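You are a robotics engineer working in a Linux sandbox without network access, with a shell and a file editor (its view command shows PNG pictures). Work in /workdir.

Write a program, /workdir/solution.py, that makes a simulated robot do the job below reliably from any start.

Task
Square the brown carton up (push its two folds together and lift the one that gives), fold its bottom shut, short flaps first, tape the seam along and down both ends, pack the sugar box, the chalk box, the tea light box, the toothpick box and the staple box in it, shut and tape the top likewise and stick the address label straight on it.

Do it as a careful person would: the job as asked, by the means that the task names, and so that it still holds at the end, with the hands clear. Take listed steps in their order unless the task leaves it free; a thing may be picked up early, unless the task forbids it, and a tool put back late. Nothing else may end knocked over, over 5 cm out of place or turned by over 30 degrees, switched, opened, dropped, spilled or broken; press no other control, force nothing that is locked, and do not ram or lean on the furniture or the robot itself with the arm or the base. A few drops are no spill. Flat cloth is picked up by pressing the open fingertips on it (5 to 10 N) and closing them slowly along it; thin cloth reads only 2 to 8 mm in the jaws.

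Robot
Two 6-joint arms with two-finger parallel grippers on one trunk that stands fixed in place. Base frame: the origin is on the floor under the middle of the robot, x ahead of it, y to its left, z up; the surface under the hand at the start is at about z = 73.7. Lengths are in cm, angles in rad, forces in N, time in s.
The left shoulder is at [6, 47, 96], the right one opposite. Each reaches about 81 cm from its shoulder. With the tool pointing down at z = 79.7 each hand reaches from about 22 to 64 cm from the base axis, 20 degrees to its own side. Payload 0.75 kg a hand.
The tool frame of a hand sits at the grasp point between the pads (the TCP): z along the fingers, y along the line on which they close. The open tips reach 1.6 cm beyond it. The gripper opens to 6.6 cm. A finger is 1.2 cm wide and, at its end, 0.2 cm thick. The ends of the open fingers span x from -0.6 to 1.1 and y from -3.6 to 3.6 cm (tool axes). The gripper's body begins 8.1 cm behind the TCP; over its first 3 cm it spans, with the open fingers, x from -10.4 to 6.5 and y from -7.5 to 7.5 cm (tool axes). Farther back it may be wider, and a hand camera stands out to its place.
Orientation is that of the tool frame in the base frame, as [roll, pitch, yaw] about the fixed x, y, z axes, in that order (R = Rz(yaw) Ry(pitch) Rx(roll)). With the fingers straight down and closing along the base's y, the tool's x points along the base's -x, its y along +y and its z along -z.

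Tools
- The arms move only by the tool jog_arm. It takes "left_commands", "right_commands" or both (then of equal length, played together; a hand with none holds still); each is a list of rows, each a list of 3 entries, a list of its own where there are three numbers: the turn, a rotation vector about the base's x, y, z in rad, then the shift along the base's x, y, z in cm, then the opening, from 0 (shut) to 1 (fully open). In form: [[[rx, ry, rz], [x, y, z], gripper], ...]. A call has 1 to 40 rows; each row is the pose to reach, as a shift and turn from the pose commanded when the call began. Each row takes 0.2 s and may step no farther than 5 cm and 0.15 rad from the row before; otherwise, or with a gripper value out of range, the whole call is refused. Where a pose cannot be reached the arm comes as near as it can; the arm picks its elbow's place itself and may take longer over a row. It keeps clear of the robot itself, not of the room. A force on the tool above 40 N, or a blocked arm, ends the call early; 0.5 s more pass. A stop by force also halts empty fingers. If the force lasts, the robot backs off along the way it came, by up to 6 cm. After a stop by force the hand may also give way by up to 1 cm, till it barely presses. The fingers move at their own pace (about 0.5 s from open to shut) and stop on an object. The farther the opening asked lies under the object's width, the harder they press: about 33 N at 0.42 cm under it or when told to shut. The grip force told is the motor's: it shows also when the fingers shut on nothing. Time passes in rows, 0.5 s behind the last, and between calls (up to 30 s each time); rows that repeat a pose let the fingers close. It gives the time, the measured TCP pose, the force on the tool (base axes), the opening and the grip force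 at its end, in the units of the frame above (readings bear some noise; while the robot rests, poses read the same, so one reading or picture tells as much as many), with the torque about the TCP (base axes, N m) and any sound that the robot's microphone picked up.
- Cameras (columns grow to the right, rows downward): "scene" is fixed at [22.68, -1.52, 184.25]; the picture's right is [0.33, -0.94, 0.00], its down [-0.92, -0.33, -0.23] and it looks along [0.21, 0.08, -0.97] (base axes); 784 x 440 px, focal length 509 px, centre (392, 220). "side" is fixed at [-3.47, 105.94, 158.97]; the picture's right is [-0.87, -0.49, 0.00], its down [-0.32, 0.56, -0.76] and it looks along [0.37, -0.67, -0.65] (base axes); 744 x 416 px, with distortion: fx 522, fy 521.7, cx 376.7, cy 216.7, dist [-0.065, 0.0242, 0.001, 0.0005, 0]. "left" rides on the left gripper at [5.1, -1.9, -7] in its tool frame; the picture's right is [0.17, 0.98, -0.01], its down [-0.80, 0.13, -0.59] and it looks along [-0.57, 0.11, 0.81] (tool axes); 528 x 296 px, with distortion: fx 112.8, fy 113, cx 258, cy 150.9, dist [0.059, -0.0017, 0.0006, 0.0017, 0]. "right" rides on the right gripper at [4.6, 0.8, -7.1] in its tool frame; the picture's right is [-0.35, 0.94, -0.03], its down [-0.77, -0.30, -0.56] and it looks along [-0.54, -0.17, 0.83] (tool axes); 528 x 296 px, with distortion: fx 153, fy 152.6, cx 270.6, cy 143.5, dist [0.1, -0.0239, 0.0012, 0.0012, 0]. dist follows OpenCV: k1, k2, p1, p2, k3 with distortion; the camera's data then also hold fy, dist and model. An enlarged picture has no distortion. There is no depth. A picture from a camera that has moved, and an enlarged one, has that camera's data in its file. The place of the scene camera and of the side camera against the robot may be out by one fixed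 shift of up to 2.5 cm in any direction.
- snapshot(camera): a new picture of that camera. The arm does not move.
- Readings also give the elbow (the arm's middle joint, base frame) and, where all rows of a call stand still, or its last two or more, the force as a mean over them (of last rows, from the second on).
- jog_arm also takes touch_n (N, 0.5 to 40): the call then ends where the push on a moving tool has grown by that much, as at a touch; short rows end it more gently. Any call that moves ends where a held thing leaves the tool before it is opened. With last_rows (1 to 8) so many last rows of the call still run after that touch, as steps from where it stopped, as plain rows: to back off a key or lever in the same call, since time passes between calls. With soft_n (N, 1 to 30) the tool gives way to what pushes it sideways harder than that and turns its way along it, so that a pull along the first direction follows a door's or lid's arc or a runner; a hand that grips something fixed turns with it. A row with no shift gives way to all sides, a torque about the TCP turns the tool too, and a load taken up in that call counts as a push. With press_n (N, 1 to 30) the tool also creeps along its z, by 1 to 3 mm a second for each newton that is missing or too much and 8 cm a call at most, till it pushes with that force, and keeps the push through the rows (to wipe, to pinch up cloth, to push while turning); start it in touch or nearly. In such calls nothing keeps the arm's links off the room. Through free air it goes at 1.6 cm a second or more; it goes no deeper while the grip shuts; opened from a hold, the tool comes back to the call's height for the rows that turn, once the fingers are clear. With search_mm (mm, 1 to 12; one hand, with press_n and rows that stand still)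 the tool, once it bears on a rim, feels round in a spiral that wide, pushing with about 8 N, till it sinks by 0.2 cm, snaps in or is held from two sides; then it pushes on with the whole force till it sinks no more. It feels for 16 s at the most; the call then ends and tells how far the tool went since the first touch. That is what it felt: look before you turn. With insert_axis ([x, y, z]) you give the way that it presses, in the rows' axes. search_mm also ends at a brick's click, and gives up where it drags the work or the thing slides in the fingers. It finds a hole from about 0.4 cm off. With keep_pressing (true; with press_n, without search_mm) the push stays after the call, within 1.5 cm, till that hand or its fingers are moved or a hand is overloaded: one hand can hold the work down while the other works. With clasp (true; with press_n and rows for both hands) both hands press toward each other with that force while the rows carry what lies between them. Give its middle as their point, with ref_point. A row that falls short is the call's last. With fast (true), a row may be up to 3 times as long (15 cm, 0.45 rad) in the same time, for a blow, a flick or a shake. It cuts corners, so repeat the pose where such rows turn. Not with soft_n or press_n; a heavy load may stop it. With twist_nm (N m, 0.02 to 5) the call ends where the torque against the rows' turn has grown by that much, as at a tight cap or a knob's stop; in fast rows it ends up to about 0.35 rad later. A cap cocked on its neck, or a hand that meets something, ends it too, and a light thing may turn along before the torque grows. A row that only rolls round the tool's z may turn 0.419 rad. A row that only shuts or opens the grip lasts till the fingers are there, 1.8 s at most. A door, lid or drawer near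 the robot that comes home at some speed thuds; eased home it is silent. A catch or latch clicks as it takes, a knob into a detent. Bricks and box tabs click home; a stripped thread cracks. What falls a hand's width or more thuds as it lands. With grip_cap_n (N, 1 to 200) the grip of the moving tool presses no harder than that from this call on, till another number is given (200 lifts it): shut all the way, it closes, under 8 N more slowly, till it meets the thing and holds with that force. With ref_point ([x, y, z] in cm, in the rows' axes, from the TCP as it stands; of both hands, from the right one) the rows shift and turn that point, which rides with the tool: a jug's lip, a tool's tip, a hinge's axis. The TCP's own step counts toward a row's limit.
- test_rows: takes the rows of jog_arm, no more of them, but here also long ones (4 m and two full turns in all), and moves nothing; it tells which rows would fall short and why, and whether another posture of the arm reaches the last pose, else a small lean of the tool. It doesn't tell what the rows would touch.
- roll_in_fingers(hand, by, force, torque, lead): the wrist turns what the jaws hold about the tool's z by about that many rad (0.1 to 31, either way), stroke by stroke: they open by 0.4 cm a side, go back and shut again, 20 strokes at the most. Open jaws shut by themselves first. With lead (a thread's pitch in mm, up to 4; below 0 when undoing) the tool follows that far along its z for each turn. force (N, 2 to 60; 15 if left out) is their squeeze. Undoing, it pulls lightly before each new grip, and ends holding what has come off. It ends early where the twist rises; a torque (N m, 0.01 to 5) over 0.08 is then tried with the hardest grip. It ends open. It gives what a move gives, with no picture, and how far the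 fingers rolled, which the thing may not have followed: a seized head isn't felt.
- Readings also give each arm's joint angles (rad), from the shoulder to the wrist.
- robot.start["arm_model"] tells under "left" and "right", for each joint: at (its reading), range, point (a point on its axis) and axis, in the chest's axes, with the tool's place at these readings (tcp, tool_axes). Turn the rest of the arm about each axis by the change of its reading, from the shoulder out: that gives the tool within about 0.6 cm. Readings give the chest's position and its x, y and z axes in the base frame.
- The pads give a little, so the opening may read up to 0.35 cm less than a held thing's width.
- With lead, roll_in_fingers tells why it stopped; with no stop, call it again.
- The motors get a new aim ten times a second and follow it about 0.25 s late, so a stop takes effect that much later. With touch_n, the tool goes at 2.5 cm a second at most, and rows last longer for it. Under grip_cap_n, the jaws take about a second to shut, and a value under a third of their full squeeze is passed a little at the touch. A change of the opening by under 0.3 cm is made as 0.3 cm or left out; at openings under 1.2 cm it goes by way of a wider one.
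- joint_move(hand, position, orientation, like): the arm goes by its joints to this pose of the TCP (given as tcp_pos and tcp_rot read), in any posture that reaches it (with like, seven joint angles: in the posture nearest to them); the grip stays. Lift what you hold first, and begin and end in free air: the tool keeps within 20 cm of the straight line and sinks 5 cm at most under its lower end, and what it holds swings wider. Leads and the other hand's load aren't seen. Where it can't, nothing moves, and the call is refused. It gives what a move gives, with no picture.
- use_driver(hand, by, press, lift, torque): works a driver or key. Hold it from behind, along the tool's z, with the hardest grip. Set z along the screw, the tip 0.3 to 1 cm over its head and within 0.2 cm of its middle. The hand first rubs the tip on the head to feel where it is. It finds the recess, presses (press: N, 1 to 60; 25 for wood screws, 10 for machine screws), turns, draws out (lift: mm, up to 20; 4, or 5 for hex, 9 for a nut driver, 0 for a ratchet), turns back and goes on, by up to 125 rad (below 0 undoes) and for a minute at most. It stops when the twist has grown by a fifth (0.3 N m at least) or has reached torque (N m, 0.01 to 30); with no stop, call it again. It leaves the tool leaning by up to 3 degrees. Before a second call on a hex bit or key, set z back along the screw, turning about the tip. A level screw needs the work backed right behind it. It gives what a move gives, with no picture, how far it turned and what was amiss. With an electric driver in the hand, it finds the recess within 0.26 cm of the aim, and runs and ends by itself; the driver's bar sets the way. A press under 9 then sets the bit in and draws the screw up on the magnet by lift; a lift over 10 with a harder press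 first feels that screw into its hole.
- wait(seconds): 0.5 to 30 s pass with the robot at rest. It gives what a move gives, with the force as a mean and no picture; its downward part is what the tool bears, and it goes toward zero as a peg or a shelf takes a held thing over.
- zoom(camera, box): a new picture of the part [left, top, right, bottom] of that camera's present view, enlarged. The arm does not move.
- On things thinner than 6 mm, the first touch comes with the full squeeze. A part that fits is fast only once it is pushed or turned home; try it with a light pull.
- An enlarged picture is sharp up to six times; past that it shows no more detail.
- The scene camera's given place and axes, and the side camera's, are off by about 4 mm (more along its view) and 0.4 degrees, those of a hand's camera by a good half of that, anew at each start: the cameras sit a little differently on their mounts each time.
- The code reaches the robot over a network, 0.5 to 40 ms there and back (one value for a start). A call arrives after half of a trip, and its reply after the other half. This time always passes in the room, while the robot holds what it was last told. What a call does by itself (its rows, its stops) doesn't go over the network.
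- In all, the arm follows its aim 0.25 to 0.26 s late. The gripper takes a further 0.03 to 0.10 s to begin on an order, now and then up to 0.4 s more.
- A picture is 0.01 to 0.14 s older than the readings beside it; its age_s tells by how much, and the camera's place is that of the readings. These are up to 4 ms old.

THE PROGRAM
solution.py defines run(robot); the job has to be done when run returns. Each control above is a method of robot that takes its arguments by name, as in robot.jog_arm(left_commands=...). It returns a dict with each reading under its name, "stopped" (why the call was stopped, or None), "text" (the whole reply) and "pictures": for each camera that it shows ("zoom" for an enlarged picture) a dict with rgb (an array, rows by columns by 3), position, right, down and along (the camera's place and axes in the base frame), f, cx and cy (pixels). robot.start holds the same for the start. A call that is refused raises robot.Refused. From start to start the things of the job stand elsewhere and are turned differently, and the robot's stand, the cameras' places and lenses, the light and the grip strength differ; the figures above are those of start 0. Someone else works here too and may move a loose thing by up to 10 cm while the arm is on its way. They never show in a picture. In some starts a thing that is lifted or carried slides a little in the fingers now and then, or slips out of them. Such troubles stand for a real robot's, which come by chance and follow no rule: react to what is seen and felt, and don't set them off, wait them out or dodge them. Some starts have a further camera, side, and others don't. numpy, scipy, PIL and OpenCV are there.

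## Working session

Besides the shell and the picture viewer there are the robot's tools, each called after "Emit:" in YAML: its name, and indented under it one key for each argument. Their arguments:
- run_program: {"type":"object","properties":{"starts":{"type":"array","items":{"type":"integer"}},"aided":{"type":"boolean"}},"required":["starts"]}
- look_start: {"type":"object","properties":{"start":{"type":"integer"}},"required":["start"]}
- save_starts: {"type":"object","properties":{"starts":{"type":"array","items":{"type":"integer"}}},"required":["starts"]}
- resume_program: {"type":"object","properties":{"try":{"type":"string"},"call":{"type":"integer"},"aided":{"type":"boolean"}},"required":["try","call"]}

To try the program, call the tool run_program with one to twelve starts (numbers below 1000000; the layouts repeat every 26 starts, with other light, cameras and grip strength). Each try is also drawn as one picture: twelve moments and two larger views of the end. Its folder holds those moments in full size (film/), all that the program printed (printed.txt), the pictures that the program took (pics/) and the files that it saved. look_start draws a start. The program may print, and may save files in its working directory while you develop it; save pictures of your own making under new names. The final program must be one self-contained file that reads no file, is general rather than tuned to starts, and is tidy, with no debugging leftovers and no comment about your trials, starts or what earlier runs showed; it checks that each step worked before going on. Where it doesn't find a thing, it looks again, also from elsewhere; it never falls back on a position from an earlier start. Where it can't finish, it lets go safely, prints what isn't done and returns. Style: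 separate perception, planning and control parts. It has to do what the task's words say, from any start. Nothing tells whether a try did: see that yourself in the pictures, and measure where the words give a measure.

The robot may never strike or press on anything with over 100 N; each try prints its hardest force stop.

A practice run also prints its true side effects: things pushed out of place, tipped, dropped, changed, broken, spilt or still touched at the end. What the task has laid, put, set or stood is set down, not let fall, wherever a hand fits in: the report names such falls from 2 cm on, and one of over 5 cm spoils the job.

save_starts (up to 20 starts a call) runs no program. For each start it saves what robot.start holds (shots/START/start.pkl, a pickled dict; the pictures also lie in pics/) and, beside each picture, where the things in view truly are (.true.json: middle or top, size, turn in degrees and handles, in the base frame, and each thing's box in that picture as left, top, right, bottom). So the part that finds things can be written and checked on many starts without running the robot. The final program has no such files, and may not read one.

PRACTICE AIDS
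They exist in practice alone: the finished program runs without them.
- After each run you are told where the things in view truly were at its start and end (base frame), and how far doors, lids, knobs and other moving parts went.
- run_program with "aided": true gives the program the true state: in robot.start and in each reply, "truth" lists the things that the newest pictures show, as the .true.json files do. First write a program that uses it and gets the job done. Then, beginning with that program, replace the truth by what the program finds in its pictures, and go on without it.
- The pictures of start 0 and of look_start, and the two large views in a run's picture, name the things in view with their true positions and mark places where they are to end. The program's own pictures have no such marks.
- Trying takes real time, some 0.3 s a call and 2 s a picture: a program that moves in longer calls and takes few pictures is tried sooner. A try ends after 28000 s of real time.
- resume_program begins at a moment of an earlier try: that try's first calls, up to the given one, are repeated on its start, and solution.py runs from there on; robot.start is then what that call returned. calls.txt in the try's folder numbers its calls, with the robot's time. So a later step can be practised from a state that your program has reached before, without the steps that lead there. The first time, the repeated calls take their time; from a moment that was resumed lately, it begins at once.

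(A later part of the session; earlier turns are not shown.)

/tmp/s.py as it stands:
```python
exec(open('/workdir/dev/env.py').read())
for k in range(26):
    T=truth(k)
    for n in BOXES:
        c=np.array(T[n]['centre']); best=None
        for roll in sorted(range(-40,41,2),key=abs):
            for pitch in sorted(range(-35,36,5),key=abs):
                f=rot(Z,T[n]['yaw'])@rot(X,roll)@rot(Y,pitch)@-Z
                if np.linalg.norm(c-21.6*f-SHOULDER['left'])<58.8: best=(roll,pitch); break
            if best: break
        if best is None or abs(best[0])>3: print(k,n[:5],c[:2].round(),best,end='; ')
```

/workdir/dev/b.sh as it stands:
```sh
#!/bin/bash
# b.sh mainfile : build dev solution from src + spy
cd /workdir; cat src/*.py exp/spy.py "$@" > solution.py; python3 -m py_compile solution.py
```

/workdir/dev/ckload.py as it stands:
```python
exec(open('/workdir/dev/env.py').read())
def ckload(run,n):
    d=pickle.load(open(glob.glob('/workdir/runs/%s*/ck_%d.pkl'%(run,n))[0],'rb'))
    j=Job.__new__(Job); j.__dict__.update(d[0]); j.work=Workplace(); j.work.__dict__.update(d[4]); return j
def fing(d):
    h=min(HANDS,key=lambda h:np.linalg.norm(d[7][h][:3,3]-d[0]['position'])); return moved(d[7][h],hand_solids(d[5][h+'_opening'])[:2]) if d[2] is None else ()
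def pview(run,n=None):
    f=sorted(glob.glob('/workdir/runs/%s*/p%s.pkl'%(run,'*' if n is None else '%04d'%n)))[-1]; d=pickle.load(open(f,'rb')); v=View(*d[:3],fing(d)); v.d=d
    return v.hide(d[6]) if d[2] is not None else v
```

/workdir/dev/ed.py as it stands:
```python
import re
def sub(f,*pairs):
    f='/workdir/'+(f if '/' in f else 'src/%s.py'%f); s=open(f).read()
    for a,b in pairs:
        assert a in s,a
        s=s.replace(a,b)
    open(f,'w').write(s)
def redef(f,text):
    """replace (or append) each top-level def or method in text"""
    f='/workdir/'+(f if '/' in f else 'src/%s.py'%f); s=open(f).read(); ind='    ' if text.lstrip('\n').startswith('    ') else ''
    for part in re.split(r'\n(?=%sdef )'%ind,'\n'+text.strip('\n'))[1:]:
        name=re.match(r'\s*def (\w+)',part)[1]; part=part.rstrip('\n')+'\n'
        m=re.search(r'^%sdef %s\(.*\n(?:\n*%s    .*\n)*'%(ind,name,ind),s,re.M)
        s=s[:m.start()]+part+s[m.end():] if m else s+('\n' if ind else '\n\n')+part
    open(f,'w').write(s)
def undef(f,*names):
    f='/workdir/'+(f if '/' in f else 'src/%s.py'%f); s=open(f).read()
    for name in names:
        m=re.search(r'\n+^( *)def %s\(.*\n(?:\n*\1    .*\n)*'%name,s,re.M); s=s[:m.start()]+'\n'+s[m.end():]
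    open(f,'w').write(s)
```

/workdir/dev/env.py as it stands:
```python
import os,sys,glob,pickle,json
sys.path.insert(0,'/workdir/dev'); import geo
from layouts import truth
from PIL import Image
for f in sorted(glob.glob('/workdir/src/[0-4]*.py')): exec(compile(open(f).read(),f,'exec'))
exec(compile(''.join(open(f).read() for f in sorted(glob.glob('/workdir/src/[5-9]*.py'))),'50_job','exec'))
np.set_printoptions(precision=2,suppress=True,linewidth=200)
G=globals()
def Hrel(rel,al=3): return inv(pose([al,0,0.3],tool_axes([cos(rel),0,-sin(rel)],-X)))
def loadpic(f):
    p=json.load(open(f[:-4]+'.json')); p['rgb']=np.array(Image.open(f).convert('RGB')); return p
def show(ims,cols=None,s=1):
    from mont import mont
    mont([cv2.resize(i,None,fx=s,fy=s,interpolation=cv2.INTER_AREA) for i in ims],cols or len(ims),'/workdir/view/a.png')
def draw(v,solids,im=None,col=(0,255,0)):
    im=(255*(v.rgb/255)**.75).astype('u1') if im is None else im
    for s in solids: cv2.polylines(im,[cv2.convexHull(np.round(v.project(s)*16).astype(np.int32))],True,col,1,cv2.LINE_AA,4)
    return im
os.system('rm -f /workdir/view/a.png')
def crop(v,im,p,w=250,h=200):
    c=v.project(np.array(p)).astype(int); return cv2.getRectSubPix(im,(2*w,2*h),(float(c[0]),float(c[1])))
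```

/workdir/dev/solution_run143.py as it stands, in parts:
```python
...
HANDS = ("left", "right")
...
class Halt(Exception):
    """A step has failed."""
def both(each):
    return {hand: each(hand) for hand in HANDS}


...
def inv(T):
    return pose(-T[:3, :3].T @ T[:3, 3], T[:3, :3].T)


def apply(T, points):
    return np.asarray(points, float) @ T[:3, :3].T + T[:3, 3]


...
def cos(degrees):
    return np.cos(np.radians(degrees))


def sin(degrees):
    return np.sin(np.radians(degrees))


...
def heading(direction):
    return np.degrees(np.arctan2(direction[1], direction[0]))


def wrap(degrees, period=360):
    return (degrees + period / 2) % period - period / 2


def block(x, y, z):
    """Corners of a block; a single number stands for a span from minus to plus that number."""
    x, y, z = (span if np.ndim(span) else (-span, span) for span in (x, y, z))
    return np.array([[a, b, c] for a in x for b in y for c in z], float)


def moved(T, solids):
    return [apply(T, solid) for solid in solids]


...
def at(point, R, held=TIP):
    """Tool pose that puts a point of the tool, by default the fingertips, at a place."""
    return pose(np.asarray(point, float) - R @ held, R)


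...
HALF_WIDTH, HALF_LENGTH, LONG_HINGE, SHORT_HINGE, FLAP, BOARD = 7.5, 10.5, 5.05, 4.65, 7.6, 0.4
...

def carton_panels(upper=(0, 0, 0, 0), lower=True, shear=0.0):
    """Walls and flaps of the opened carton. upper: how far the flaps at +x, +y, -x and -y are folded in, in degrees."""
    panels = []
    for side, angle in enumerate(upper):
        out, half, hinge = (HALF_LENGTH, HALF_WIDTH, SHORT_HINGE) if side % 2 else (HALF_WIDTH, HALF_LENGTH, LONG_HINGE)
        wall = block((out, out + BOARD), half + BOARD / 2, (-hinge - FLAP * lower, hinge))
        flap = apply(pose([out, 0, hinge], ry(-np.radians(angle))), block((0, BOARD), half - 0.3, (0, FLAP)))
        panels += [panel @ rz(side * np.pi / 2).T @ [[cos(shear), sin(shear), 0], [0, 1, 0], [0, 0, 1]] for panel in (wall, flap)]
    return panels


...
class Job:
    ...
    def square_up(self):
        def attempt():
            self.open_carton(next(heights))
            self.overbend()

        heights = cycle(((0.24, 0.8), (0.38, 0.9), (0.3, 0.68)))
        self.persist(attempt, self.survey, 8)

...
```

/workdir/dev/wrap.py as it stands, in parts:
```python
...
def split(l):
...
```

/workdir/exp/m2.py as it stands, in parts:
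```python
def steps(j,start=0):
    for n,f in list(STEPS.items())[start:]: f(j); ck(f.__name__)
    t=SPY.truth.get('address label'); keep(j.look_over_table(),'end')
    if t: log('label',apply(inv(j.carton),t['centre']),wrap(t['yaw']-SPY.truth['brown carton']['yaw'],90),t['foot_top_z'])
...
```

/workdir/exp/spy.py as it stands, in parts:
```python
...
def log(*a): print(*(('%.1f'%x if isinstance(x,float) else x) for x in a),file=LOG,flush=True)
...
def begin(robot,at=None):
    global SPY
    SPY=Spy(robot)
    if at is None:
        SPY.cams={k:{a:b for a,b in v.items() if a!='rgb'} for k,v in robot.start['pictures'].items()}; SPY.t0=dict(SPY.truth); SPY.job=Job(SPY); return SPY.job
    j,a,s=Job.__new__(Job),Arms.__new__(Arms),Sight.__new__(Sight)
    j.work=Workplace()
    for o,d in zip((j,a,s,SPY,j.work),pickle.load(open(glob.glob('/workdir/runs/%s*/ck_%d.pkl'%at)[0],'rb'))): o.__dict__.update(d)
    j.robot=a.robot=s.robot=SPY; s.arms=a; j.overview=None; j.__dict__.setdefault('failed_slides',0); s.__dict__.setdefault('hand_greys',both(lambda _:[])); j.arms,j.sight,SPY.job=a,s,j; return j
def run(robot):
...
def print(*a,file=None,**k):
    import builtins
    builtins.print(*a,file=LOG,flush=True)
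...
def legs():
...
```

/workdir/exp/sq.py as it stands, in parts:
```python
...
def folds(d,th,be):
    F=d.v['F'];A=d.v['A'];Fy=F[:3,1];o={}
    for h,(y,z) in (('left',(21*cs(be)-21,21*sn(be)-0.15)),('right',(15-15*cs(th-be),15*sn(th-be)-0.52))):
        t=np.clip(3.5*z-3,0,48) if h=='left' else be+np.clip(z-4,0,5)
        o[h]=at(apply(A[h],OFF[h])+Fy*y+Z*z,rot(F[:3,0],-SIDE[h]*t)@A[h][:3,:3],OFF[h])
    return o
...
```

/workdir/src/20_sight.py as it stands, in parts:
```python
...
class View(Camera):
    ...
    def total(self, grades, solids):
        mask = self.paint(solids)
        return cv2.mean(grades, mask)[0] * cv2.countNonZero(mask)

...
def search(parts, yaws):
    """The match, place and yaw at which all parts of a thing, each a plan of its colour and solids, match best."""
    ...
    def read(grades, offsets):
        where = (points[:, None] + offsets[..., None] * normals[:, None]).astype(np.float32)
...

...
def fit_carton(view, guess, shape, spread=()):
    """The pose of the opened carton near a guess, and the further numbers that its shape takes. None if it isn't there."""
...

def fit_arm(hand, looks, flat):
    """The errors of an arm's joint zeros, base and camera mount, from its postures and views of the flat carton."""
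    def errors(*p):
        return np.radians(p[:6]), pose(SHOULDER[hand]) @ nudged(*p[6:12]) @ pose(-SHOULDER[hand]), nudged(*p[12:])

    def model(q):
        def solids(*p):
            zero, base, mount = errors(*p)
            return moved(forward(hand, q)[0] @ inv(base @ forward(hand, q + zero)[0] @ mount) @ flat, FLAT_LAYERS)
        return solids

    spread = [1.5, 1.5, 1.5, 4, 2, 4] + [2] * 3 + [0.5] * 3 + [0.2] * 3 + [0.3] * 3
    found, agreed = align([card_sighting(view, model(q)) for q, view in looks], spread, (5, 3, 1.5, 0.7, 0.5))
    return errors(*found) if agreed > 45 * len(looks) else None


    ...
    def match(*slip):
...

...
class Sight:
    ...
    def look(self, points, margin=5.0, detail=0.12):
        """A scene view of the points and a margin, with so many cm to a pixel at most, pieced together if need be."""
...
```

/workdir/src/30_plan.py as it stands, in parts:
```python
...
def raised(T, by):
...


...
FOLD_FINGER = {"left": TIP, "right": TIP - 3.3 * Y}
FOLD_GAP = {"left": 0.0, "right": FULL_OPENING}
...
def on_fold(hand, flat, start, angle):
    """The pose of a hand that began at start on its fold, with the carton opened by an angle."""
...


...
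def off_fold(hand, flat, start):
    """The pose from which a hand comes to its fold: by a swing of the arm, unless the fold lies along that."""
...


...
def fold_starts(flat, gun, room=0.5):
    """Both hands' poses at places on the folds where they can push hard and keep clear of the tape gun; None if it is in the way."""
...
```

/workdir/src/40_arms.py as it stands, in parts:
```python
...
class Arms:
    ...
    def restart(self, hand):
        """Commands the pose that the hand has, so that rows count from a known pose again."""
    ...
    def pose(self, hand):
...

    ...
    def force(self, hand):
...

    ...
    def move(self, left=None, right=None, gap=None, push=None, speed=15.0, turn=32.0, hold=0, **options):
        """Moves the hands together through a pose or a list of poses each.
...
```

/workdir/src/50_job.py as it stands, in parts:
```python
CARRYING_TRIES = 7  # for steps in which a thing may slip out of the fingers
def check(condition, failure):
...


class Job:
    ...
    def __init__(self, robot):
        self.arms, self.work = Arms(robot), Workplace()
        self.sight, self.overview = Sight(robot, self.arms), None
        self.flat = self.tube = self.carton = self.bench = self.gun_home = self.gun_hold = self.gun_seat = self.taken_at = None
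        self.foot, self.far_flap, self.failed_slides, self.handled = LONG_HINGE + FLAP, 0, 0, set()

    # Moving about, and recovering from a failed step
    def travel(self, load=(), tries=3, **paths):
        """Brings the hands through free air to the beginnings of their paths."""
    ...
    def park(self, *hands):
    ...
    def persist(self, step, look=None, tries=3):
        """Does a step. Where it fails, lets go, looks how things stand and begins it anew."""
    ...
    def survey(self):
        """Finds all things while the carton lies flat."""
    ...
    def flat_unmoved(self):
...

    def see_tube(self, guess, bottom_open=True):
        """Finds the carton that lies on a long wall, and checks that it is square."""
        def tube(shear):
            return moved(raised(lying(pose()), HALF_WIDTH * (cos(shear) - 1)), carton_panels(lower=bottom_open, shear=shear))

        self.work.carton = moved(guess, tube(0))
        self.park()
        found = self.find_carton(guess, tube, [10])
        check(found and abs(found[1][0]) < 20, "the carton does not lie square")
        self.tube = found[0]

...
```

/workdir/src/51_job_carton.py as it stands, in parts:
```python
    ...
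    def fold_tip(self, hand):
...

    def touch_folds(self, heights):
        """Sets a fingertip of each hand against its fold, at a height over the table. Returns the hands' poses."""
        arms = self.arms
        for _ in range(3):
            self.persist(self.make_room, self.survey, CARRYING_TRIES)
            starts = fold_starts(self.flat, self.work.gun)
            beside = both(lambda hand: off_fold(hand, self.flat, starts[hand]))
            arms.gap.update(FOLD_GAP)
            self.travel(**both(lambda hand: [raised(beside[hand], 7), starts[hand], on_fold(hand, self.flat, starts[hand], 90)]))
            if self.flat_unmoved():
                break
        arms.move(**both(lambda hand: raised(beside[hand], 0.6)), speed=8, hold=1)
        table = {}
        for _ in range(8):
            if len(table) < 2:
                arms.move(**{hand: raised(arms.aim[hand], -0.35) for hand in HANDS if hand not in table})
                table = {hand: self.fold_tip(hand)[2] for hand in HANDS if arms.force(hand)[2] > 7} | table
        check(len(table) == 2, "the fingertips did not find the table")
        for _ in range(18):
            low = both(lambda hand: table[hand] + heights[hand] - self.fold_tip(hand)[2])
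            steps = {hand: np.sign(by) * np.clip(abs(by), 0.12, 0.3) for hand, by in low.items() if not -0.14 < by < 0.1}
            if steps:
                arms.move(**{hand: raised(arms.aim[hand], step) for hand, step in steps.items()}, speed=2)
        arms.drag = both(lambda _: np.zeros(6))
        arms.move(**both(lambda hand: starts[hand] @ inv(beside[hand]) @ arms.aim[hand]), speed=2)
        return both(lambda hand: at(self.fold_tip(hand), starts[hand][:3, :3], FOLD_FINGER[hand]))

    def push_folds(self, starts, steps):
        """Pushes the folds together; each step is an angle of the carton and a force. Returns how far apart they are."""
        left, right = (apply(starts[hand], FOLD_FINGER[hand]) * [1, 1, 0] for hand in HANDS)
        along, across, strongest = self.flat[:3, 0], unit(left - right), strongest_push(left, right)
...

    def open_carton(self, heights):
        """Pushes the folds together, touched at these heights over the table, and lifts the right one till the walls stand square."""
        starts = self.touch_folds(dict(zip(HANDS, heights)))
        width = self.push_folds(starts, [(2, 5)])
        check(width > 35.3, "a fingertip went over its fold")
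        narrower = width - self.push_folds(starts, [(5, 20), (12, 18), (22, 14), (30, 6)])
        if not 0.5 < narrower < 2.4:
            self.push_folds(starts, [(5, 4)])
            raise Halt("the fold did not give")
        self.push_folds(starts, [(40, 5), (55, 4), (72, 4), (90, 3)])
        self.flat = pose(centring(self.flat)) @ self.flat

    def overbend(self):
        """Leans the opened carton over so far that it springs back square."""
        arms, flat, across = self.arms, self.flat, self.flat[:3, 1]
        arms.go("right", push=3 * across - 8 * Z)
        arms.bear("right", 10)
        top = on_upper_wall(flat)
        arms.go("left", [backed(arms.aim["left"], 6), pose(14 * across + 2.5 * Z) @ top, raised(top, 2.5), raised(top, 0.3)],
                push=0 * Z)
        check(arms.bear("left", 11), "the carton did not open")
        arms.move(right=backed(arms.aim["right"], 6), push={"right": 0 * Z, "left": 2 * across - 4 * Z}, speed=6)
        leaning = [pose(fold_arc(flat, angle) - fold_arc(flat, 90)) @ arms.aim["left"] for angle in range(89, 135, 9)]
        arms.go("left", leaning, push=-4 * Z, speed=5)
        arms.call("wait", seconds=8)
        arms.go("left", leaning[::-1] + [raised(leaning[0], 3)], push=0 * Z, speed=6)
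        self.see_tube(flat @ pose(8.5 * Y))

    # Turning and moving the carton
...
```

```bash
cd /workdir && cat exp/m2.py; sed -n '95,110p' runs/152_start1061/calls.txt | tr '\n' ';'; cat > exp/m3.py <<'E'
def main(robot):
    j=begin(robot,('152_start1061',83)); j.arms.reading=robot.start; [j.arms.restart(h) for h in HANDS]; SPY.n=103; j.survey(); steps(j,1); legs()
E
dev/b.sh exp/m2.py exp/m3.py
```

```text
def steps(j,start=0):
    for n,f in list(STEPS.items())[start:]: f(j); ck(f.__name__)
    t=SPY.truth.get('address label'); keep(j.look_over_table(),'end')
    if t: log('label',apply(inv(j.carton),t['centre']),wrap(t['yaw']-SPY.truth['brown carton']['yaw'],90),t['foot_top_z'])
def main(robot): steps(begin(robot)); legs()
95 186.2 s jog_arm;96 191.6 s jog_arm;97 192.7 s jog_arm;98 192.7 s zoom;99 193.9 s jog_arm;100 195.1 s jog_arm;101 197.1 s jog_arm;102 198.2 s jog_arm;103 206.7 s jog_arm;104 206.7 s zoom;105 206.7 s zoom;106 206.8 s zoom;107 206.8 s zoom;108 214.9 s jog_arm;109 216.1 s jog_arm;110 217.2 s jog_arm;
```

Emit:
resume_program:
  try: "152_start1061"
  call: 103
  aided: true

```text
start 1061: the program ran to its end; ended at 571 s after 165 calls; force stops 0; side effects: none; picture: runs/153_start1061/film.png
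truly, at the start (base frame, cm): sugar box middle [49.1, 11.1, 74.9], turned 82.0 degrees; brown carton inside top [45.0, -10.9, 81.0], turned -111.0 degrees; chalk box middle [58.6, 3.4, 74.2], turned -129.0 degrees; tea light box middle [44.2, 25.7, 74.8], turned 10.0 degrees; toothpick box middle [32.6, -6.5, 74.8], turned 31.0 degrees; staple box middle [53.4, 20.5, 74.4], turned -2.0 degrees; address label middle [36.5, -62.9, 80.6], turned -123.0 degrees; brown carton back bottom flap middle [35.4, -23.3, 74.2], turned to 0.0 degrees (shut 90.0, open 0.0); brown carton right bottom flap middle [34.7, -26.2, 73.6], turned to -0.0 degrees (shut 90.0, open 0.0); brown carton front bottom flap middle [40.8, -9.3, 73.3], turned to 0.0 degrees (shut 90.0, open 0.0); brown carton left bottom flap middle [42.3, -6.6, 73.9], turned to 0.0 degrees (shut 90.0, open 0.0); brown carton back wall middle [43.7, -26.5, 74.2], turned to 178.0 degrees (shut 90.0, open 0.0); brown carton right wall middle [42.6, -29.3, 73.6], turned to 2.0 degrees (shut 90.0, open 0.0); brown carton left wall middle [50.2, -9.7, 73.9], turned to 2.0 degrees (shut 90.0, open 0.0); brown carton back top flap middle [51.9, -29.7, 74.2], turned to 0.0 degrees (shut 90.0, open 0.0); brown carton front top flap middle [57.4, -15.7, 73.3], turned to 0.0 degrees (shut 90.0, open 0.0)
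truly, at the end (base frame, cm): brown carton middle [48.4, -12.2, 73.3], turned -100.0 degrees; sugar box middle [53.6, 32.5, 74.9], turned 133.0 degrees; brown carton inside top [44.0, -11.5, 81.0], turned -100.0 degrees; chalk box middle [47.7, 42.8, 74.2], turned 174.0 degrees; tea light box middle [44.2, 25.7, 74.8], turned 10.0 degrees; toothpick box middle [37.7, 34.9, 74.8], turned -112.0 degrees; staple box middle [53.4, 20.5, 74.4], turned -2.0 degrees; address label middle [36.5, -62.9, 80.6], turned -123.0 degrees; brown carton right bottom flap middle [37.3, -27.0, 78.0], turned to -0.0 degrees (shut 90.0, open 0.0); brown carton left bottom flap middle [40.9, -6.1, 78.3], turned to 0.0 degrees (shut 90.0, open 0.0); brown carton back bottom flap middle [37.7, -22.3, 83.0], turned to 0.3 degrees (shut 90.0, open 0.0); brown carton front bottom flap middle [39.7, -10.7, 73.3], turned to 0.0 degrees (shut 90.0, open 0.0); brown carton right wall middle [45.6, -28.5, 78.0], turned to 38.6 degrees (shut 90.0, open 0.0); brown carton left wall middle [49.2, -7.6, 78.3], turned to 38.6 degrees (shut 90.0, open 0.0); brown carton back wall middle [46.4, -23.8, 83.0], turned to 141.4 degrees (shut 90.0, open 0.0); brown carton right top flap middle [54.0, -29.9, 78.0], turned to -0.0 degrees (shut 90.0, open 0.0)
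truly, parts that move: brown carton back bottom flap turns from 90 (shut) to 0 (open) degrees: 0 at the start, 0 to 0.3 on the way, 0.3 at the end; brown carton right bottom flap turns from 90 (shut) to 0 (open) degrees: -0 at the start, -0 to -0 on the way, -0 at the end; brown carton front bottom flap turns from 90 (shut) to 0 (open) degrees: 0 at the start, 0 to 0 on the way, 0 at the end; brown carton left bottom flap turns from 90 (shut) to 0 (open) degrees: 0 at the start, 0 to 0 on the way, 0 at the end; brown carton back wall turns from 90 (shut) to 0 (open) degrees: 178 at the start, 84.5 to 178 on the way, 141.4 at the end; brown carton right wall turns from 90 (shut) to 0 (open) degrees: 2 at the start, 2 to 95.5 on the way, 38.6 at the end; brown carton left wall turns from 90 (shut) to 0 (open) degrees: 2 at the start, 2 to 95.5 on the way, 38.6 at the end; brown carton back top flap turns from 90 (shut) to 0 (open) degrees: 0 at the start, 0 to 0 on the way, 0 at the end
```

```bash
cd /workdir && grep -v '^#' runs/153_start1061/log.txt | cut -c1-250 | uniq -c | head -20; awk '/^#(2[0-9][0-9]) /' runs/153_start1061/log.txt | head -48 | cut -c1-210 | sed 's/  */ /g'
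```

```text
      1 MOVED#84 sugar box [49.1 11.1 74.9] [53.6 32.5 74.9]
      1 MOVED#84 toothpick box [32.6 -6.5 74.8] [ 28.9 -11.9  74.8]
      1 MOVED#142 chalk box [58.6  3.4 74.2] [56.3  5.3 74.2]
      1 MOVED#162 chalk box [56.   5.6 74.2] [50.9 11.9 74.2]
      1 w 35.8
      1 w 34.8
      1   fit#240 [  2.2 -10.2] 12 [-2]  | 
      1   fit#242 [ 2.1 -9.7] 12 [-6]  | 
      1 CK square_up 242 t=491
      2 Trying again: a flap was missed.
      1 FAIL [('steps', 2852), ('shut_bottom', 2602), ('stand_up', 2059), ('persist', 1743), ('upend', 2035), ('grip_flaps', 2026), ('check', 1668)] <run_path>.Halt: a flap was missed
#201 l [ 10.1 76. 106.2] e [0.1 0. 0.2] F [ 0 1 -1] o 6.5 | C[ 49.1 -12.5 73.3] -111 0
#202 l [50.9 -1.1 80.3] e [-0.2 -0.5 0.1] F [-8 6 1] o 0.0 r [ 43.6 -34.8 81.1] e [-0. 0. -0.] F [0 0 2] o 6.6 | lw2 C[ 49.1 -12.5 73.3] -111 0
#204 l [50.9 -0.7 73.9] e [-0.1 -0.1 0.1] F [-7 5 2] o 0.0 r [ 43.3 -34.8 74.6] e [-0.3 0. -0.1] F [-2 0 2] o 6.6 | lw2 C[ 49.1 -12.5 73.3] -111 0
#205 l [51. -0.8 73.7] e [-0.1 -0.2 0.3] F [-5 5 3] o 0.0 r [ 43.4 -34.9 74.3] e [-0.3 -0. -0. ] F [-2 -1 3] o 6.6 | lw2 C[ 49.1 -12.5 73.3] -111 0
#206 l [50.9 -0.7 73.3] e [-0.1 -0.1 0.2] F [-7 6 3] o 0.0 r [ 43.3 -34.9 74.2] e [-0.3 -0. 0.2] F [-7 -2 12] o 6.6 | lw2 C[ 49.1 -12.5 73.3] -111 0
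#207 l [51. -0.8 73.3] e [-0.1 -0.2 0.5] F [-9 9 7] o 0.0 | lw2 C[ 49.1 -12.5 73.3] -111 0
#208 l [51.1 -0.9 73.3] e [-0. -0.3 0.3] F [ 2 -2 5] o 0.0 r [ 43.3 -34.9 74.1] e [-0.3 -0. -0.1] F [-1 0 0] o 6.6 | lw2 C[ 49.1 -12.5 73.3] -111 0
#209 l [51. -0.8 73.3] e [-0. -0.2 0.1] F [ 5 -5 0] o 0.0 r [ 43.4 -35. 74.4] e [-0.3 -0.2 -0.1] F [ 2 0 -5] o 6.6 | lw2 C[ 49.1 -12.5 73.3] -111 0
#210 l [51. -0.8 73.4] e [-0.1 -0.2 0. ] F [ 8 -7 -4] o 0.0 r [ 43.4 -35. 74.8] e [-0.2 -0.1 -0.1] F [ 2 0 -4] o 6.6 | lw2 C[ 49.1 -12.5 73.3] -111 0
#211 l [50.9 -0.7 73.6] e [-0.2 -0.1 0.1] F [ 7 -7 -4] o 0.0 r [ 43.4 -35. 75. ] e [-0.2 -0.1 -0.1] F [ 2 1 -4] o 6.6 | lw2 C[ 49.1 -12.5 73.3] -111 0
#212 l [50.2 -1.3 73.5] e [0.4 0.6 0. ] F [-2 2 0] o 0.0 r [ 42.9 -33.1 75. ] e [-0. -0.3 -0.1] F [ 2 -1 -1] o 6.6 | lw2 C[ 48.2 -12. 73.3] -105 0
#213 l [50. -1.3 73.5] e [-0.2 -0. -0. ] F [4 1 0] o 0.0 r [ 42.7 -33.1 74.9] e [-0.2 0. -0.1] F [ 2 -4 -2] o 6.6 | lw2 C[ 48.1 -12. 73.4] -105 0
#214 l [50. -1.3 73.4] e [-0.2 0. -0.1] F [8 8 0] o 0.0 r [ 42.6 -33. 75.7] e [-0.2 0.1 -0.1] F [ 1 -11 -4] o 6.6 | lw5 C[ 47.8 -11.9 73.3] -104 0
#215 l [50. -1.2 73.3] e [-0.2 0. -0.2] F [12 3 -1] o 0.0 r [ 42.7 -32.7 77.5] e [-0.3 0.1 -0.2] F [ -2 -12 -3] o 6.6 | lw12 C[ 47.8 -11.9 73.3] -104 0
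#216 l [50. -1.3 73.5] e [-0.2 -0. -0.1] F [ 4 12 0] o 0.0 r [ 43.2 -32.1 80.2] e [-0.1 0. 0.1] F [ -3 -12 -2] o 6.6 | lw22 C[ 47.9 -11.9 73.3] -104 0
#217 l [50. -1.2 73.3] e [-0.2 0. -0.2] F [10 -3 -2] o 0.0 r [ 43.4 -31.3 82. ] e [-0.2 -0. -0. ] F [-2 -5 -3] o 6.6 | lw29 C[ 47.9 -11.9 73.3] -104 0
#218 l [50.1 -1.3 73.7] e [-0.1 -0. 0. ] F [10 -4 -7] o 0.0 r [ 44. -29.9 84.4] e [-0.1 0. 0. ] F [ 0 -5 -2] o 6.6 | lw41 C[ 48. -12. 73.4] -104 1
#219 l [50. -1.3 73.7] e [-0.1 -0. -0.1] F [ 9 -2 -5] o 0.0 r [ 45. -27.3 87.4] e [-0.1 0. 0.1] F [ 0 -4 -1] o 6.6 | lw57 C[ 48.2 -12.1 73.5] -103 1
#220 l [49.7 -1.7 74.3] e [-0.5 -0.4 0.5] F [-1 3 2] o 0.0 r [ 46.3 -23.5 90. ] e [-0.1 0.3 0.3] F [-5 -4 3] o 6.6 | lw78 C[ 48.1 -12.5 73.8] -102 3
#221 l [49.5 -1.4 73.8] e [-0.6 -0.1 -0. ] F [-6 4 1] o 0.0 r [ 47.8 -19.2 90.5] e [-0.3 0.3 0.1] F [-5 -4 2] o 6.6 | lw94 C[ 48.3 -12.4 73.6] -100 2
#222 r [ 47.7 -19. 90.5] e [-0.4 0.4 0.1] F [-1 -2 6] o 6.5 | lw94 C[ 48.3 -12.4 73.6] -100 2
#223 r [ 47.8 -19. 90.5] e [-0.3 0.5 0.3] F [-2 -1 7] o 6.5 | lw95 C[ 48.3 -12.4 73.6] -100 2
#224 r [ 47.8 -18.8 90.4] e [-0.3 0.6 0.4] F [ 1 0 10] o 6.5 | lw96 C[ 48.3 -12.4 73.6] -100 2
#225 l [ 49. -11.7 89.3] e [-0.5 -0.4 -0. ] F [0 0 2] o 0.0 | lw94 C[ 48.3 -12.4 73.3] -100 0
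#226 l [ 49.1 -11.7 89.1] e [-0.4 -0.4 0.1] F [ 3 -4 6] o 0.0 | lw94 C[ 48.3 -12.4 73.3] -100 0
#227 l [ 49.3 -11.8 89.1] e [-0.2 -0.4 0.4] F [ 5 -7 6] o 0.0 | lw94 C[ 48.3 -12.4 73.3] -100 0
#228 l [ 49.2 -11.8 89.1] e [-0.3 -0.5 0.6] F [ 5 -7 8] o 0.0 | lw94 C[ 48.3 -12.4 73.3] -100 0
#229 l [ 49.2 -11.8 89.2] e [-0.2 -0.5 0.9] F [-5 5 6] o 0.0 | lw94 C[ 48.3 -12.4 73.3] -100 0
#230 l [ 49.2 -11.8 89.1] e [-0.2 -0.5 1. ] F [-1 0 7] o 0.0 | lw94 C[ 48.3 -12.4 73.3] -100 0
#231 l [ 49.3 -11.8 89.1] e [-0.1 -0.5 1.2] F [ 4 -4 9] o 0.0 | lw94 C[ 48.3 -12.4 73.3] -100 0
#232 l [ 49.3 -11.8 89.1] e [-0.1 -0.5 1.3] F [ 3 -4 8] o 0.0 | lw94 C[ 48.3 -12.4 73.3] -100 0
#233 l [ 49.4 -11.9 89.1] e [-0.1 -0.6 1.5] F [ 6 -6 11] o 0.0 | lw94 C[ 48.3 -12.4 73.3] -100 0
#234 l [ 49.2 -12. 89.2] e [-0.2 -0.7 1.6] F [ 4 -7 12] o 0.0 r [ 47. -22.4 95.1] e [-0. -0.1 0. ] F [ 5 2 -2] o 6.6 | lw92 C[ 48.3 -12.4 73.3] -100 0
#235 l [53. -1.5 82.8] e [-0.2 0.1 -0.5] F [ 7 -6 -2] o 0.0 | lw44 C[ 48.3 -12.4 73.3] -100 0
#236 | lw44 C[ 48.3 -12.4 73.3] -100 0
#237 l [ 49.3 -11.9 91.1] e [-0.1 -0.3 0.5] F [-1 1 -2] o 0.0 | lw44 C[ 48.3 -12.4 73.3] -100 0
#238 l [ 38.8 75.5 105.2] e [28.8 -0.5 -0.8] F [5 5 2] o 0.0 r [ 9.8 -75.6 105.7] e [-0.2 0.4 -0.3] F [ 0 -1 -2] o 6.6 | C[ 48.3 -12.4 73.3] -100 0
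#239 l [ 10.1 75.9 106. ] e [ 0.1 -0.1 0. ] F [0 2 2] o 0.0 r [ 9.8 -75.6 105.7] e [-0.2 0.4 -0.3] F [ 0 0 -3] o 6.6 | C[ 48.3 -12.4 73.3] -100 0
#243 l [46.4 4.2 97.7] e [10.7 12.4 6.9] F [-1 3 0] o 6.0 r [ 32.2 -29.1 90.8] e [-0.1 0.2 -0.1] F [0 0 2] o 6.0 | lw44
#244 l [35.4 -8.3 91. ] e [-0.3 -0.1 0.2] F [-2 8 0] o 6.0 r [ 32.2 -29.1 90.8] e [-0.1 0.2 -0.1] F [1 1 2] o 6.0 | lw44
#245 l [40.4 -8.8 84.2] e [0. 0.1 0.1] F [-3 9 1] o 6.0 r [ 36.7 -30.2 84.1] e [-0.3 -0.1 0. ] F [-2 -3 2] o 6.0 | lw40
#246 l [40.3 -9. 84.2] e [ 0. -0.1 0.1] F [-3 7 2] o 0.0 r [ 36.8 -30.1 84.1] e [-0.1 -0. 0. ] F [-2 -2 1] o 0.0 | lw39
#247 l [40.3 -9.1 84.3] e [-0. -0. 0.] F [-1 5 0] o 0.0 r [ 36.7 -30.1 84.1] e [-0.1 0.1 -0. ] F [1 0 0] o 0.0 | lw39
#248 l [36.3 -8.5 94.4] e [-0.1 -0.1 0.1] F [ 0 0 -3] o 0.0 | lw39
#249 r [ 32.9 -29.5 94.3] e [-0.1 -0. 0.1] F [ 0 0 -3] o 0.0 | lw39
#250 l [ 16.7 77.9 105.3] e [ 6.7 1.9 -0.7] F [2 6 2] o 0.0 r [ 10.1 -75.8 106.7] e [0.1 0.2 0.7] F [-1 2 -2] o 0.0 | 
#251 l [ 9.9 75.8 106. ] e [-0.1 -0.2 -0. ] F [1 6 2] o 0.0 r [ 10.1 -75.8 106.7] e [0.1 0.2 0.7] F [-1 2 -2] o 0.0 | 
#253 l [46.7 3.7 97.8] e [10.8 12.6 7. ] F [-3 6 -1] o 6.0 r [ 32.4 -29.8 90.9] e [-0.1 0.2 0.1] F [0 1 2] o 6.0 | lw39 C[ 48.4 -12.3 73.3] -100 0
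```

```bash
cd /workdir && cat > dev/lean.py <<'E'
import glob,re,sys
rows=[]
for f in sorted(glob.glob('/workdir/runs/1[3-9][0-9]_*/log.txt')):
    if int(f.split('/')[3][:3])<int(sys.argv[1]): continue
    L=open(f).read().split('CK square_up')[0].split('\n')
    L=[l for l in L if l.startswith('#')]
    idx=[i for i,l in enumerate(L) if re.match(r'#\d+ \|',l) and int(l.split()[0][1:])>80]
    if not idx: continue
    i=idx[-1]
    def lw(l):
        m=re.search(r'lw(\d+)',l); return m[1] if m else '?'
    def v(l,k): 
        m=re.search(k+r' \[([^\]]*)\]',l); return [float(x) for x in m[1].split()] if m else [0,0,0]
    def yaw(l):
        m=re.search(r'C\[.*\] (-?\d+)',l); return int(m[1]) if m else None
    y0=[yaw(l) for l in L if yaw(l) is not None]
    n=int(f.split('start')[1].split('/')[0])
    if i+1<len(L): rows.append((n%26,'%s/%d lw %s>%s>%s ez %.1f>%.1f Fz %d>%d dyaw %d'%(f.split('/')[3][:3],n,lw(L[i-2]),lw(L[i-1]),lw(L[i+1]),v(L[i-2],' e')[2],v(L[i-1],' e')[2],v(L[i-2],' F')[2],v(L[i-1],' F')[2],y0[-1]-y0[0])))
for r in sorted(rows): print(*r)
E
python3 dev/lean.py 139
```

```text
0 141/1014 lw 92>135>92 ez 1.0>0.7 Fz 11>6 dyaw 1
0 148/1040 lw 91>135>92 ez 1.1>0.7 Fz 12>6 dyaw 4
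1 141/1015 lw 91>135>92 ez 1.0>0.8 Fz 10>7 dyaw 0
1 149/1041 lw 92>135>92 ez 0.7>0.5 Fz 8>3 dyaw 0
2 141/1016 lw 91>135>92 ez 1.1>0.8 Fz 11>6 dyaw 1
2 149/1042 lw 90>135>92 ez 0.9>0.6 Fz 9>4 dyaw 1
3 139/29 lw 93>135>92 ez 1.1>0.9 Fz 11>7 dyaw -1
3 141/1017 lw 93>135>92 ez 1.1>0.7 Fz 12>5 dyaw -1
3 149/1043 lw 92>135>92 ez 1.3>1.0 Fz 11>8 dyaw -4
4 141/1018 lw 92>135>92 ez 1.0>0.8 Fz 10>6 dyaw 2
4 149/1044 lw 91>135>92 ez 1.1>0.9 Fz 11>10 dyaw 1
5 149/1045 lw 91>135>92 ez 1.4>1.1 Fz 12>9 dyaw 1
6 145/1020 lw 92>135>92 ez 1.0>0.8 Fz 12>10 dyaw -1
6 149/1046 lw 92>135>92 ez 0.9>0.6 Fz 12>7 dyaw 0
6 150/1046 lw ?>?>? ez 0.7>0.7 Fz 8>0 dyaw 0
7 149/1047 lw 92>135>92 ez 0.9>0.5 Fz 10>4 dyaw 12
8 145/1022 lw 91>135>92 ez 0.8>0.5 Fz 11>7 dyaw 0
8 146/1022 lw ?>?>? ez 0.1>0.0 Fz 2>0 dyaw 0
8 147/1022 lw ?>?>? ez 0.1>-8.5 Fz -5>0 dyaw 0
8 149/1048 lw 91>135>92 ez 1.2>0.9 Fz 11>15 dyaw 3
9 149/1049 lw 92>135>92 ez 0.6>0.4 Fz 8>4 dyaw 1
10 145/1024 lw 92>135>92 ez 1.1>0.9 Fz 12>7 dyaw 1
10 149/1050 lw 90>135>92 ez 1.2>0.9 Fz 12>6 dyaw -10
11 145/1025 lw 91>135>92 ez 0.7>0.5 Fz 8>8 dyaw 1
11 152/1051 lw 92>135>92 ez 0.9>0.7 Fz 11>10 dyaw 1
12 139/64 lw 92>135>92 ez 0.8>0.6 Fz 11>8 dyaw 1
12 140/1000 lw 91>135>92 ez 1.0>0.8 Fz 11>6 dyaw 1
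12 152/1052 lw 92>135>92 ez 0.7>0.6 Fz 9>9 dyaw 1
13 140/1001 lw 90>135>92 ez 0.9>0.7 Fz 10>6 dyaw 0
13 152/1053 lw 92>135>92 ez 1.0>0.8 Fz 11>8 dyaw 0
14 139/92 lw 92>135>92 ez 1.4>1.0 Fz 12>7 dyaw 0
14 140/1002 lw 92>135>92 ez 1.0>0.7 Fz 11>6 dyaw -2
14 152/1054 lw 92>135>92 ez 0.6>0.4 Fz 7>5 dyaw -2
15 139/67 lw 91>135>92 ez 0.8>0.6 Fz 11>11 dyaw 0
15 140/1003 lw 92>135>92 ez 0.9>0.6 Fz 10>13 dyaw -1
15 148/1029 lw 90>135>92 ez 1.3>1.1 Fz 14>6 dyaw -1
16 140/1004 lw 92>135>92 ez 0.7>0.5 Fz 8>7 dyaw 0
16 148/1030 lw 92>135>92 ez 1.0>0.8 Fz 12>8 dyaw 2
16 152/1056 lw 91>135>92 ez 1.2>1.0 Fz 12>10 dyaw 2
17 139/43 lw 92>135>92 ez 1.1>0.9 Fz 11>6 dyaw 1
17 140/1005 lw 92>135>92 ez 1.1>0.8 Fz 11>7 dyaw 0
17 148/1031 lw 92>135>92 ez 1.0>0.8 Fz 10>5 dyaw 2
17 152/1057 lw 92>135>92 ez 1.1>0.8 Fz 8>6 dyaw 1
18 140/1006 lw 92>135>92 ez 1.0>0.7 Fz 12>10 dyaw -1
18 148/1032 lw 92>135>92 ez 0.8>0.7 Fz 12>11 dyaw 1
18 152/1058 lw 92>135>92 ez 0.7>0.4 Fz 8>8 dyaw 0
19 140/1007 lw 92>135>92 ez 0.8>0.7 Fz 8>6 dyaw 1
19 148/1033 lw 92>135>92 ez 0.7>0.5 Fz 11>5 dyaw 0
19 149/1033 lw 92>135>92 ez 0.6>0.4 Fz 9>3 dyaw -1
19 152/1059 lw 92>135>92 ez 0.8>0.7 Fz 9>5 dyaw 0
20 140/1008 lw 92>135>92 ez 0.5>0.2 Fz 10>3 dyaw 0
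20 148/1034 lw 90>135>92 ez 0.6>0.4 Fz 11>4 dyaw 0
20 149/1034 lw 88>135>92 ez 0.8>0.6 Fz 9>4 dyaw 0
20 151/1034 lw 91>91>90 ez 0.4>-0.1 Fz 16>0 dyaw -5
20 152/1060 lw 93>135>92 ez 0.8>0.5 Fz 8>4 dyaw 0
21 141/1009 lw 92>135>93 ez 1.8>1.5 Fz 11>7 dyaw 5
21 148/1035 lw 92>135>92 ez 1.7>1.5 Fz 11>6 dyaw 10
21 153/1061 lw 92>44>44 ez 1.6>-0.5 Fz 12>-2 dyaw 11
22 141/1010 lw 91>135>92 ez 1.0>0.7 Fz 12>7 dyaw 1
22 148/1036 lw 92>135>92 ez 0.9>0.5 Fz 10>6 dyaw 2
22 152/1062 lw 92>135>92 ez 1.0>0.6 Fz 12>6 dyaw 1
23 139/49 lw 94>135>92 ez 1.2>0.9 Fz 10>6 dyaw 0
23 140/49 lw 93>135>92 ez 1.1>0.8 Fz 11>6 dyaw 1
23 141/1011 lw 91>135>92 ez 1.1>0.8 Fz 12>6 dyaw 3
23 148/1037 lw 92>135>92 ez 1.0>0.7 Fz 10>7 dyaw -1
24 141/1012 lw 92>135>92 ez 0.9>0.7 Fz 9>5 dyaw 0
24 142/1012 lw ?>?>? ez 0.2>-0.0 Fz 0>0 dyaw 89
24 148/1038 lw 92>135>92 ez 0.9>0.6 Fz 12>8 dyaw 0
25 141/1013 lw 92>135>92 ez 0.5>0.3 Fz 10>2 dyaw 0
25 148/1039 lw 92>135>92 ez 1.0>0.8 Fz 12>6 dyaw 0
```

```bash
cd /workdir && cat > /tmp/e.py <<'E'
exec(open('/workdir/dev/ed.py').read())
sub('15_things',('''def carton_panels(''','''def gaping(angle):
    """The carton, in the frame that it has when flat, opened at its folds by an angle."""
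    lower = block(12.5, (-3.2, 17.8), (0.0, 0.8))
    return [np.vstack([lower, lower + 2 * HALF_WIDTH * (sin(angle) * Z - cos(angle) * Y)])]


def carton_panels('''))
sub('20_sight',('''def fit_arm(''','''def fit_gaping_carton(view, flat):
    """The pose that the carton would have if it lay flat, and the angle by which it is open. None if it isn't there."""
    card = (2 * view.colour["brown"] - 1) * view.open
    rough = max(range(5, 100, 10), key=lambda angle: view.total(card, moved(flat, gaping(angle))))
    found = fit_carton(view, flat, lambda more: gaping(rough + more), [15])
    return found and (found[0], rough + found[1][0])


def fit_arm('''))
E
python3 /tmp/e.py; cat > /tmp/a.py <<'E'
exec(open('/workdir/dev/ckload.py').read())
import re
for f in sorted(glob.glob('/workdir/runs/1[45][0-9]_*/log.txt')):
    m=re.search(r'CK square_up (\d+)',open(f).read())
    if not m: continue
    run=f.split('/')[3]; n=int(m[1])
    try: j=ckload(run,n); v=pview(run,n)
    except Exception as e: print(run,'no'); continue
    r=fit_gaping_carton(v,j.flat); c=v.d[3]['brown carton']
    print(run[:3]+'/'+run[-4:], r and '%.0f %s %.0f'%(r[1],apply(inv(r[0]),c['centre'])[:2].round(1),wrap(heading(r[0][:3,0])-c['yaw']-90)),end='; ')
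E
python3 /tmp/a.py
```

```text
140/1000 90 [0.1 7. ] -0; 140/1001 93 [-0.   7.5] -0; 140/1002 90 [0.7 6.9] -0; 140/1003 84 [0.6 6.1] -0; 140/1004 83 [0.1 4.9] 1; 140/1005 90 [0.  6.7] -1; 140/1006 85 [0.2 5.5] 1; 140/1007 90 [0.1 6.4] 0; 140/1008 91 [0.  7.7] 0; 140/rt49 84 [-0.7  5.3] -0; 141/1009 94 [0.  7.9] 0; 141/1010 89 [-0.4  7.5] -0; 141/1011 90 [-0.5  6.7] -0; 141/1012 89 [-0.5  7.2] -0; 141/1013 90 [0.5 7.1] -0; 141/1014 90 [-0.6  7.4] -0; 141/1015 89 [-0.2  7.3] -0; 141/1016 91 [-0.8  7.3] 0; 141/1017 90 [0.1 6.4] 0; 141/1018 86 [-0.   6.2] 0; 145/1020 90 [0.1 7.4] 0; 145/1022 91 [-0.1  7.3] -0; 145/1024 90 [-0.6  6. ] 1; 145/1025 83 [0.3 5.1] 1; 148/1029 78 [0.2 3.8] 1; 148/1030 84 [-0.2  5.1] 0; 148/1031 90 [-0.   6.9] 1; 148/1032 86 [0.5 5.9] -0; 148/1033 90 [0.1 6.3] 0; 148/1034 90 [0.1 7.6] 0; 148/1035 87 [0.1 6.4] 1; 148/1036 91 [-0.   7.3] 0; 148/1037 90 [-0.6  6.7] 0; 148/1038 91 [-0.6  6.9] 0; 148/1039 88 [0.8 6.5] -0; 148/1040 90 [-0.4  7.2] -0; 149/1033 90 [0.1 6.3] 1; 149/1034 89 [0.2 7.3] 1; 149/1041 91 [-0.2  7.7] -1; 149/1042 87 [-0.5  6.7] 0; 149/1043 91 [0.1 6.4] -0; 149/1044 83 [0.  5.5] -0; 149/1045 86 [-0.9  5.9] -0; 149/1046 90 [0.2 6.9] 1; 149/1047 89 [0.1 6.5] 1; 149/1048 87 [-0.   6.5] 0; 149/1049 89 [-0.7  6.8] -0; 149/1050 90 [-0.5  6.1] 0; 152/1051 89 [0.2 6.6] -0; 152/1052 90 [0.3 6.8] 0; 152/1053 88 [0.4 6.6] 0; 152/1054 90 [0.5 7.7] -0; 152/1056 87 [-0.1  6.5] -1; 152/1057 84 [0.3 5.6] -0; 152/1058 89 [0.2 7.1] 0; 152/1059 87 [-0.1  5.9] -0; 152/1060 91 [0.3 7.4] -0; 152/1062 90 [-0.3  7.2] 0; 153/1061 44 [0.  6.7] 0; 
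```

```bash
cd /workdir && cat > /tmp/e.py <<'E'
exec(open('/workdir/dev/ed.py').read())
sub('15_things',('block(12.5, (-3.2, 17.8), (0.0, 0.8))','block(12.5, (-3.4, 18.0), (0.0, 0.8))'))
sub('50_job',('''        self.foot, self.far_flap, self.failed_slides, self.handled = LONG_HINGE + FLAP, 0, 0, set()
''','''        self.foot, self.gape, self.far_flap, self.failed_slides, self.handled = LONG_HINGE + FLAP, 0, 0, 0, set()
'''),('''    def see_tube(self''','''    def see_gape(self):
        """Finds how far the carton stands open at its folds. If it lies flat, all things are found anew."""
        self.park()
        found = fit_gaping_carton(self.sight.look(moved(self.flat, gaping(0) + gaping(90)), 7), self.flat)
        if found and found[1] > 18:
            self.flat, self.gape = found
            self.work.carton = [apply(self.flat, block(12.7, (-3.4 - 15 * cos(self.gape), 17.8), (0, 1 + 15 * sin(self.gape))))]
        else:
            self.gape = 0
            self.survey()

    def see_tube(self'''))
redef('51_job_carton','''
    def touch_folds(self, heights):
        """Sets a fingertip of each hand against its fold, at a height over the table. Returns the hands' poses."""
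        arms = self.arms
        for _ in range(3):
            if not self.gape:
                self.persist(self.make_room, self.survey, CARRYING_TRIES)
            starts = fold_starts(self.flat, self.work.gun)
            check(starts, "the tape gun lies at the carton's fold")
            beside = both(lambda hand: off_fold(hand, self.flat, starts[hand]))
            arms.gap.update(FOLD_GAP)
            self.travel(**both(lambda hand: [raised(beside[hand], 7), starts[hand], on_fold(hand, self.flat, starts[hand], 90)]))
            if self.gape or self.flat_unmoved():
                break
        arms.move(**both(lambda hand: raised(beside[hand], 0.6)), speed=8, hold=1)
        table = {}
        for _ in range(8):
            if len(table) < 2:
                arms.move(**{hand: raised(arms.aim[hand], -0.35) for hand in HANDS if hand not in table})
                table = {hand: self.fold_tip(hand)[2] for hand in HANDS if arms.force(hand)[2] > 7} | table
        check(len(table) == 2, "the fingertips did not find the table")
        for _ in range(18):
            low = both(lambda hand: table[hand] + heights[hand] - self.fold_tip(hand)[2])
            steps = {hand: np.sign(by) * np.clip(abs(by), 0.12, 0.3) for hand, by in low.items() if not -0.14 < by < 0.1}
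            if steps:
                arms.move(**{hand: raised(arms.aim[hand], step) for hand, step in steps.items()}, speed=2)
        arms.drag = both(lambda _: np.zeros(6))
        arms.move(**both(lambda hand: starts[hand] @ inv(beside[hand]) @ arms.aim[hand]), speed=2)
        return both(lambda hand: at(self.fold_tip(hand), starts[hand][:3, :3], FOLD_FINGER[hand]))
''')
sub('51_job_carton',('''        starts = self.touch_folds(dict(zip(HANDS, heights)))
        width = self.push_folds(starts, [(2, 5)])
''','''        width = self.push_folds(starts, [(2, 5)])
'''),('''    def open_carton(self, heights):
        """Pushes the folds together, touched at these heights over the table, and lifts the right one till the walls stand square."""
''','''    def start_opening(self, starts):
'''),('''            raise Halt("the fold did not give")
''','''            raise Halt("the fold did not give")

    def open_carton(self, heights):
        """Pushes the folds together, touched at these heights over the table, and lifts the right one till the walls stand square."""
        starts = self.touch_folds(dict(zip(HANDS, heights)))
        if self.gape:
            self.push_folds(starts, [(angle, 6 * (angle > self.gape)) for angle in (12, 22, 30)])
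        else:
            self.start_opening(starts)
'''),('''        self.see_tube(flat @ pose(8.5 * Y))
''','''        self.work.carton = [apply(flat, block(12.7, (-3.4, 20), (0, 16)))]
        self.see_gape()
        check(self.gape > 65, "the carton has sunk shut again")
        self.see_tube(self.flat @ pose((7.3 - HALF_WIDTH * cos(self.gape)) * Y))
'''))
sub('58_job_run',('self.persist(attempt, self.survey, 8)','self.persist(attempt, self.see_gape, 8)'))
sub('exp/spy.py',("j.__dict__.setdefault('failed_slides',0);","j.__dict__.setdefault('failed_slides',0); j.__dict__.setdefault('gape',0);"))
E
python3 /tmp/e.py; grep -n "'w'" exp/spy.py | cut -c1-200; cat > exp/m3.py <<'E'
def main(robot):
    j=begin(robot,('153_start1061',242)); j.see_gape(); log('gape',j.gape); steps(j,1); legs()
E
dev/b.sh exp/m2.py exp/m3.py; head -3 runs/153_start1061/calls.txt; tail -1 runs/153_start1061/calls.txt
```

```text
113:    if steps[-1][0]<50: log('w',w)
1 0.8 s joint_move
2 1.5 s joint_move
3 7.8 s jog_arm
268 571.3 s jog_arm
```

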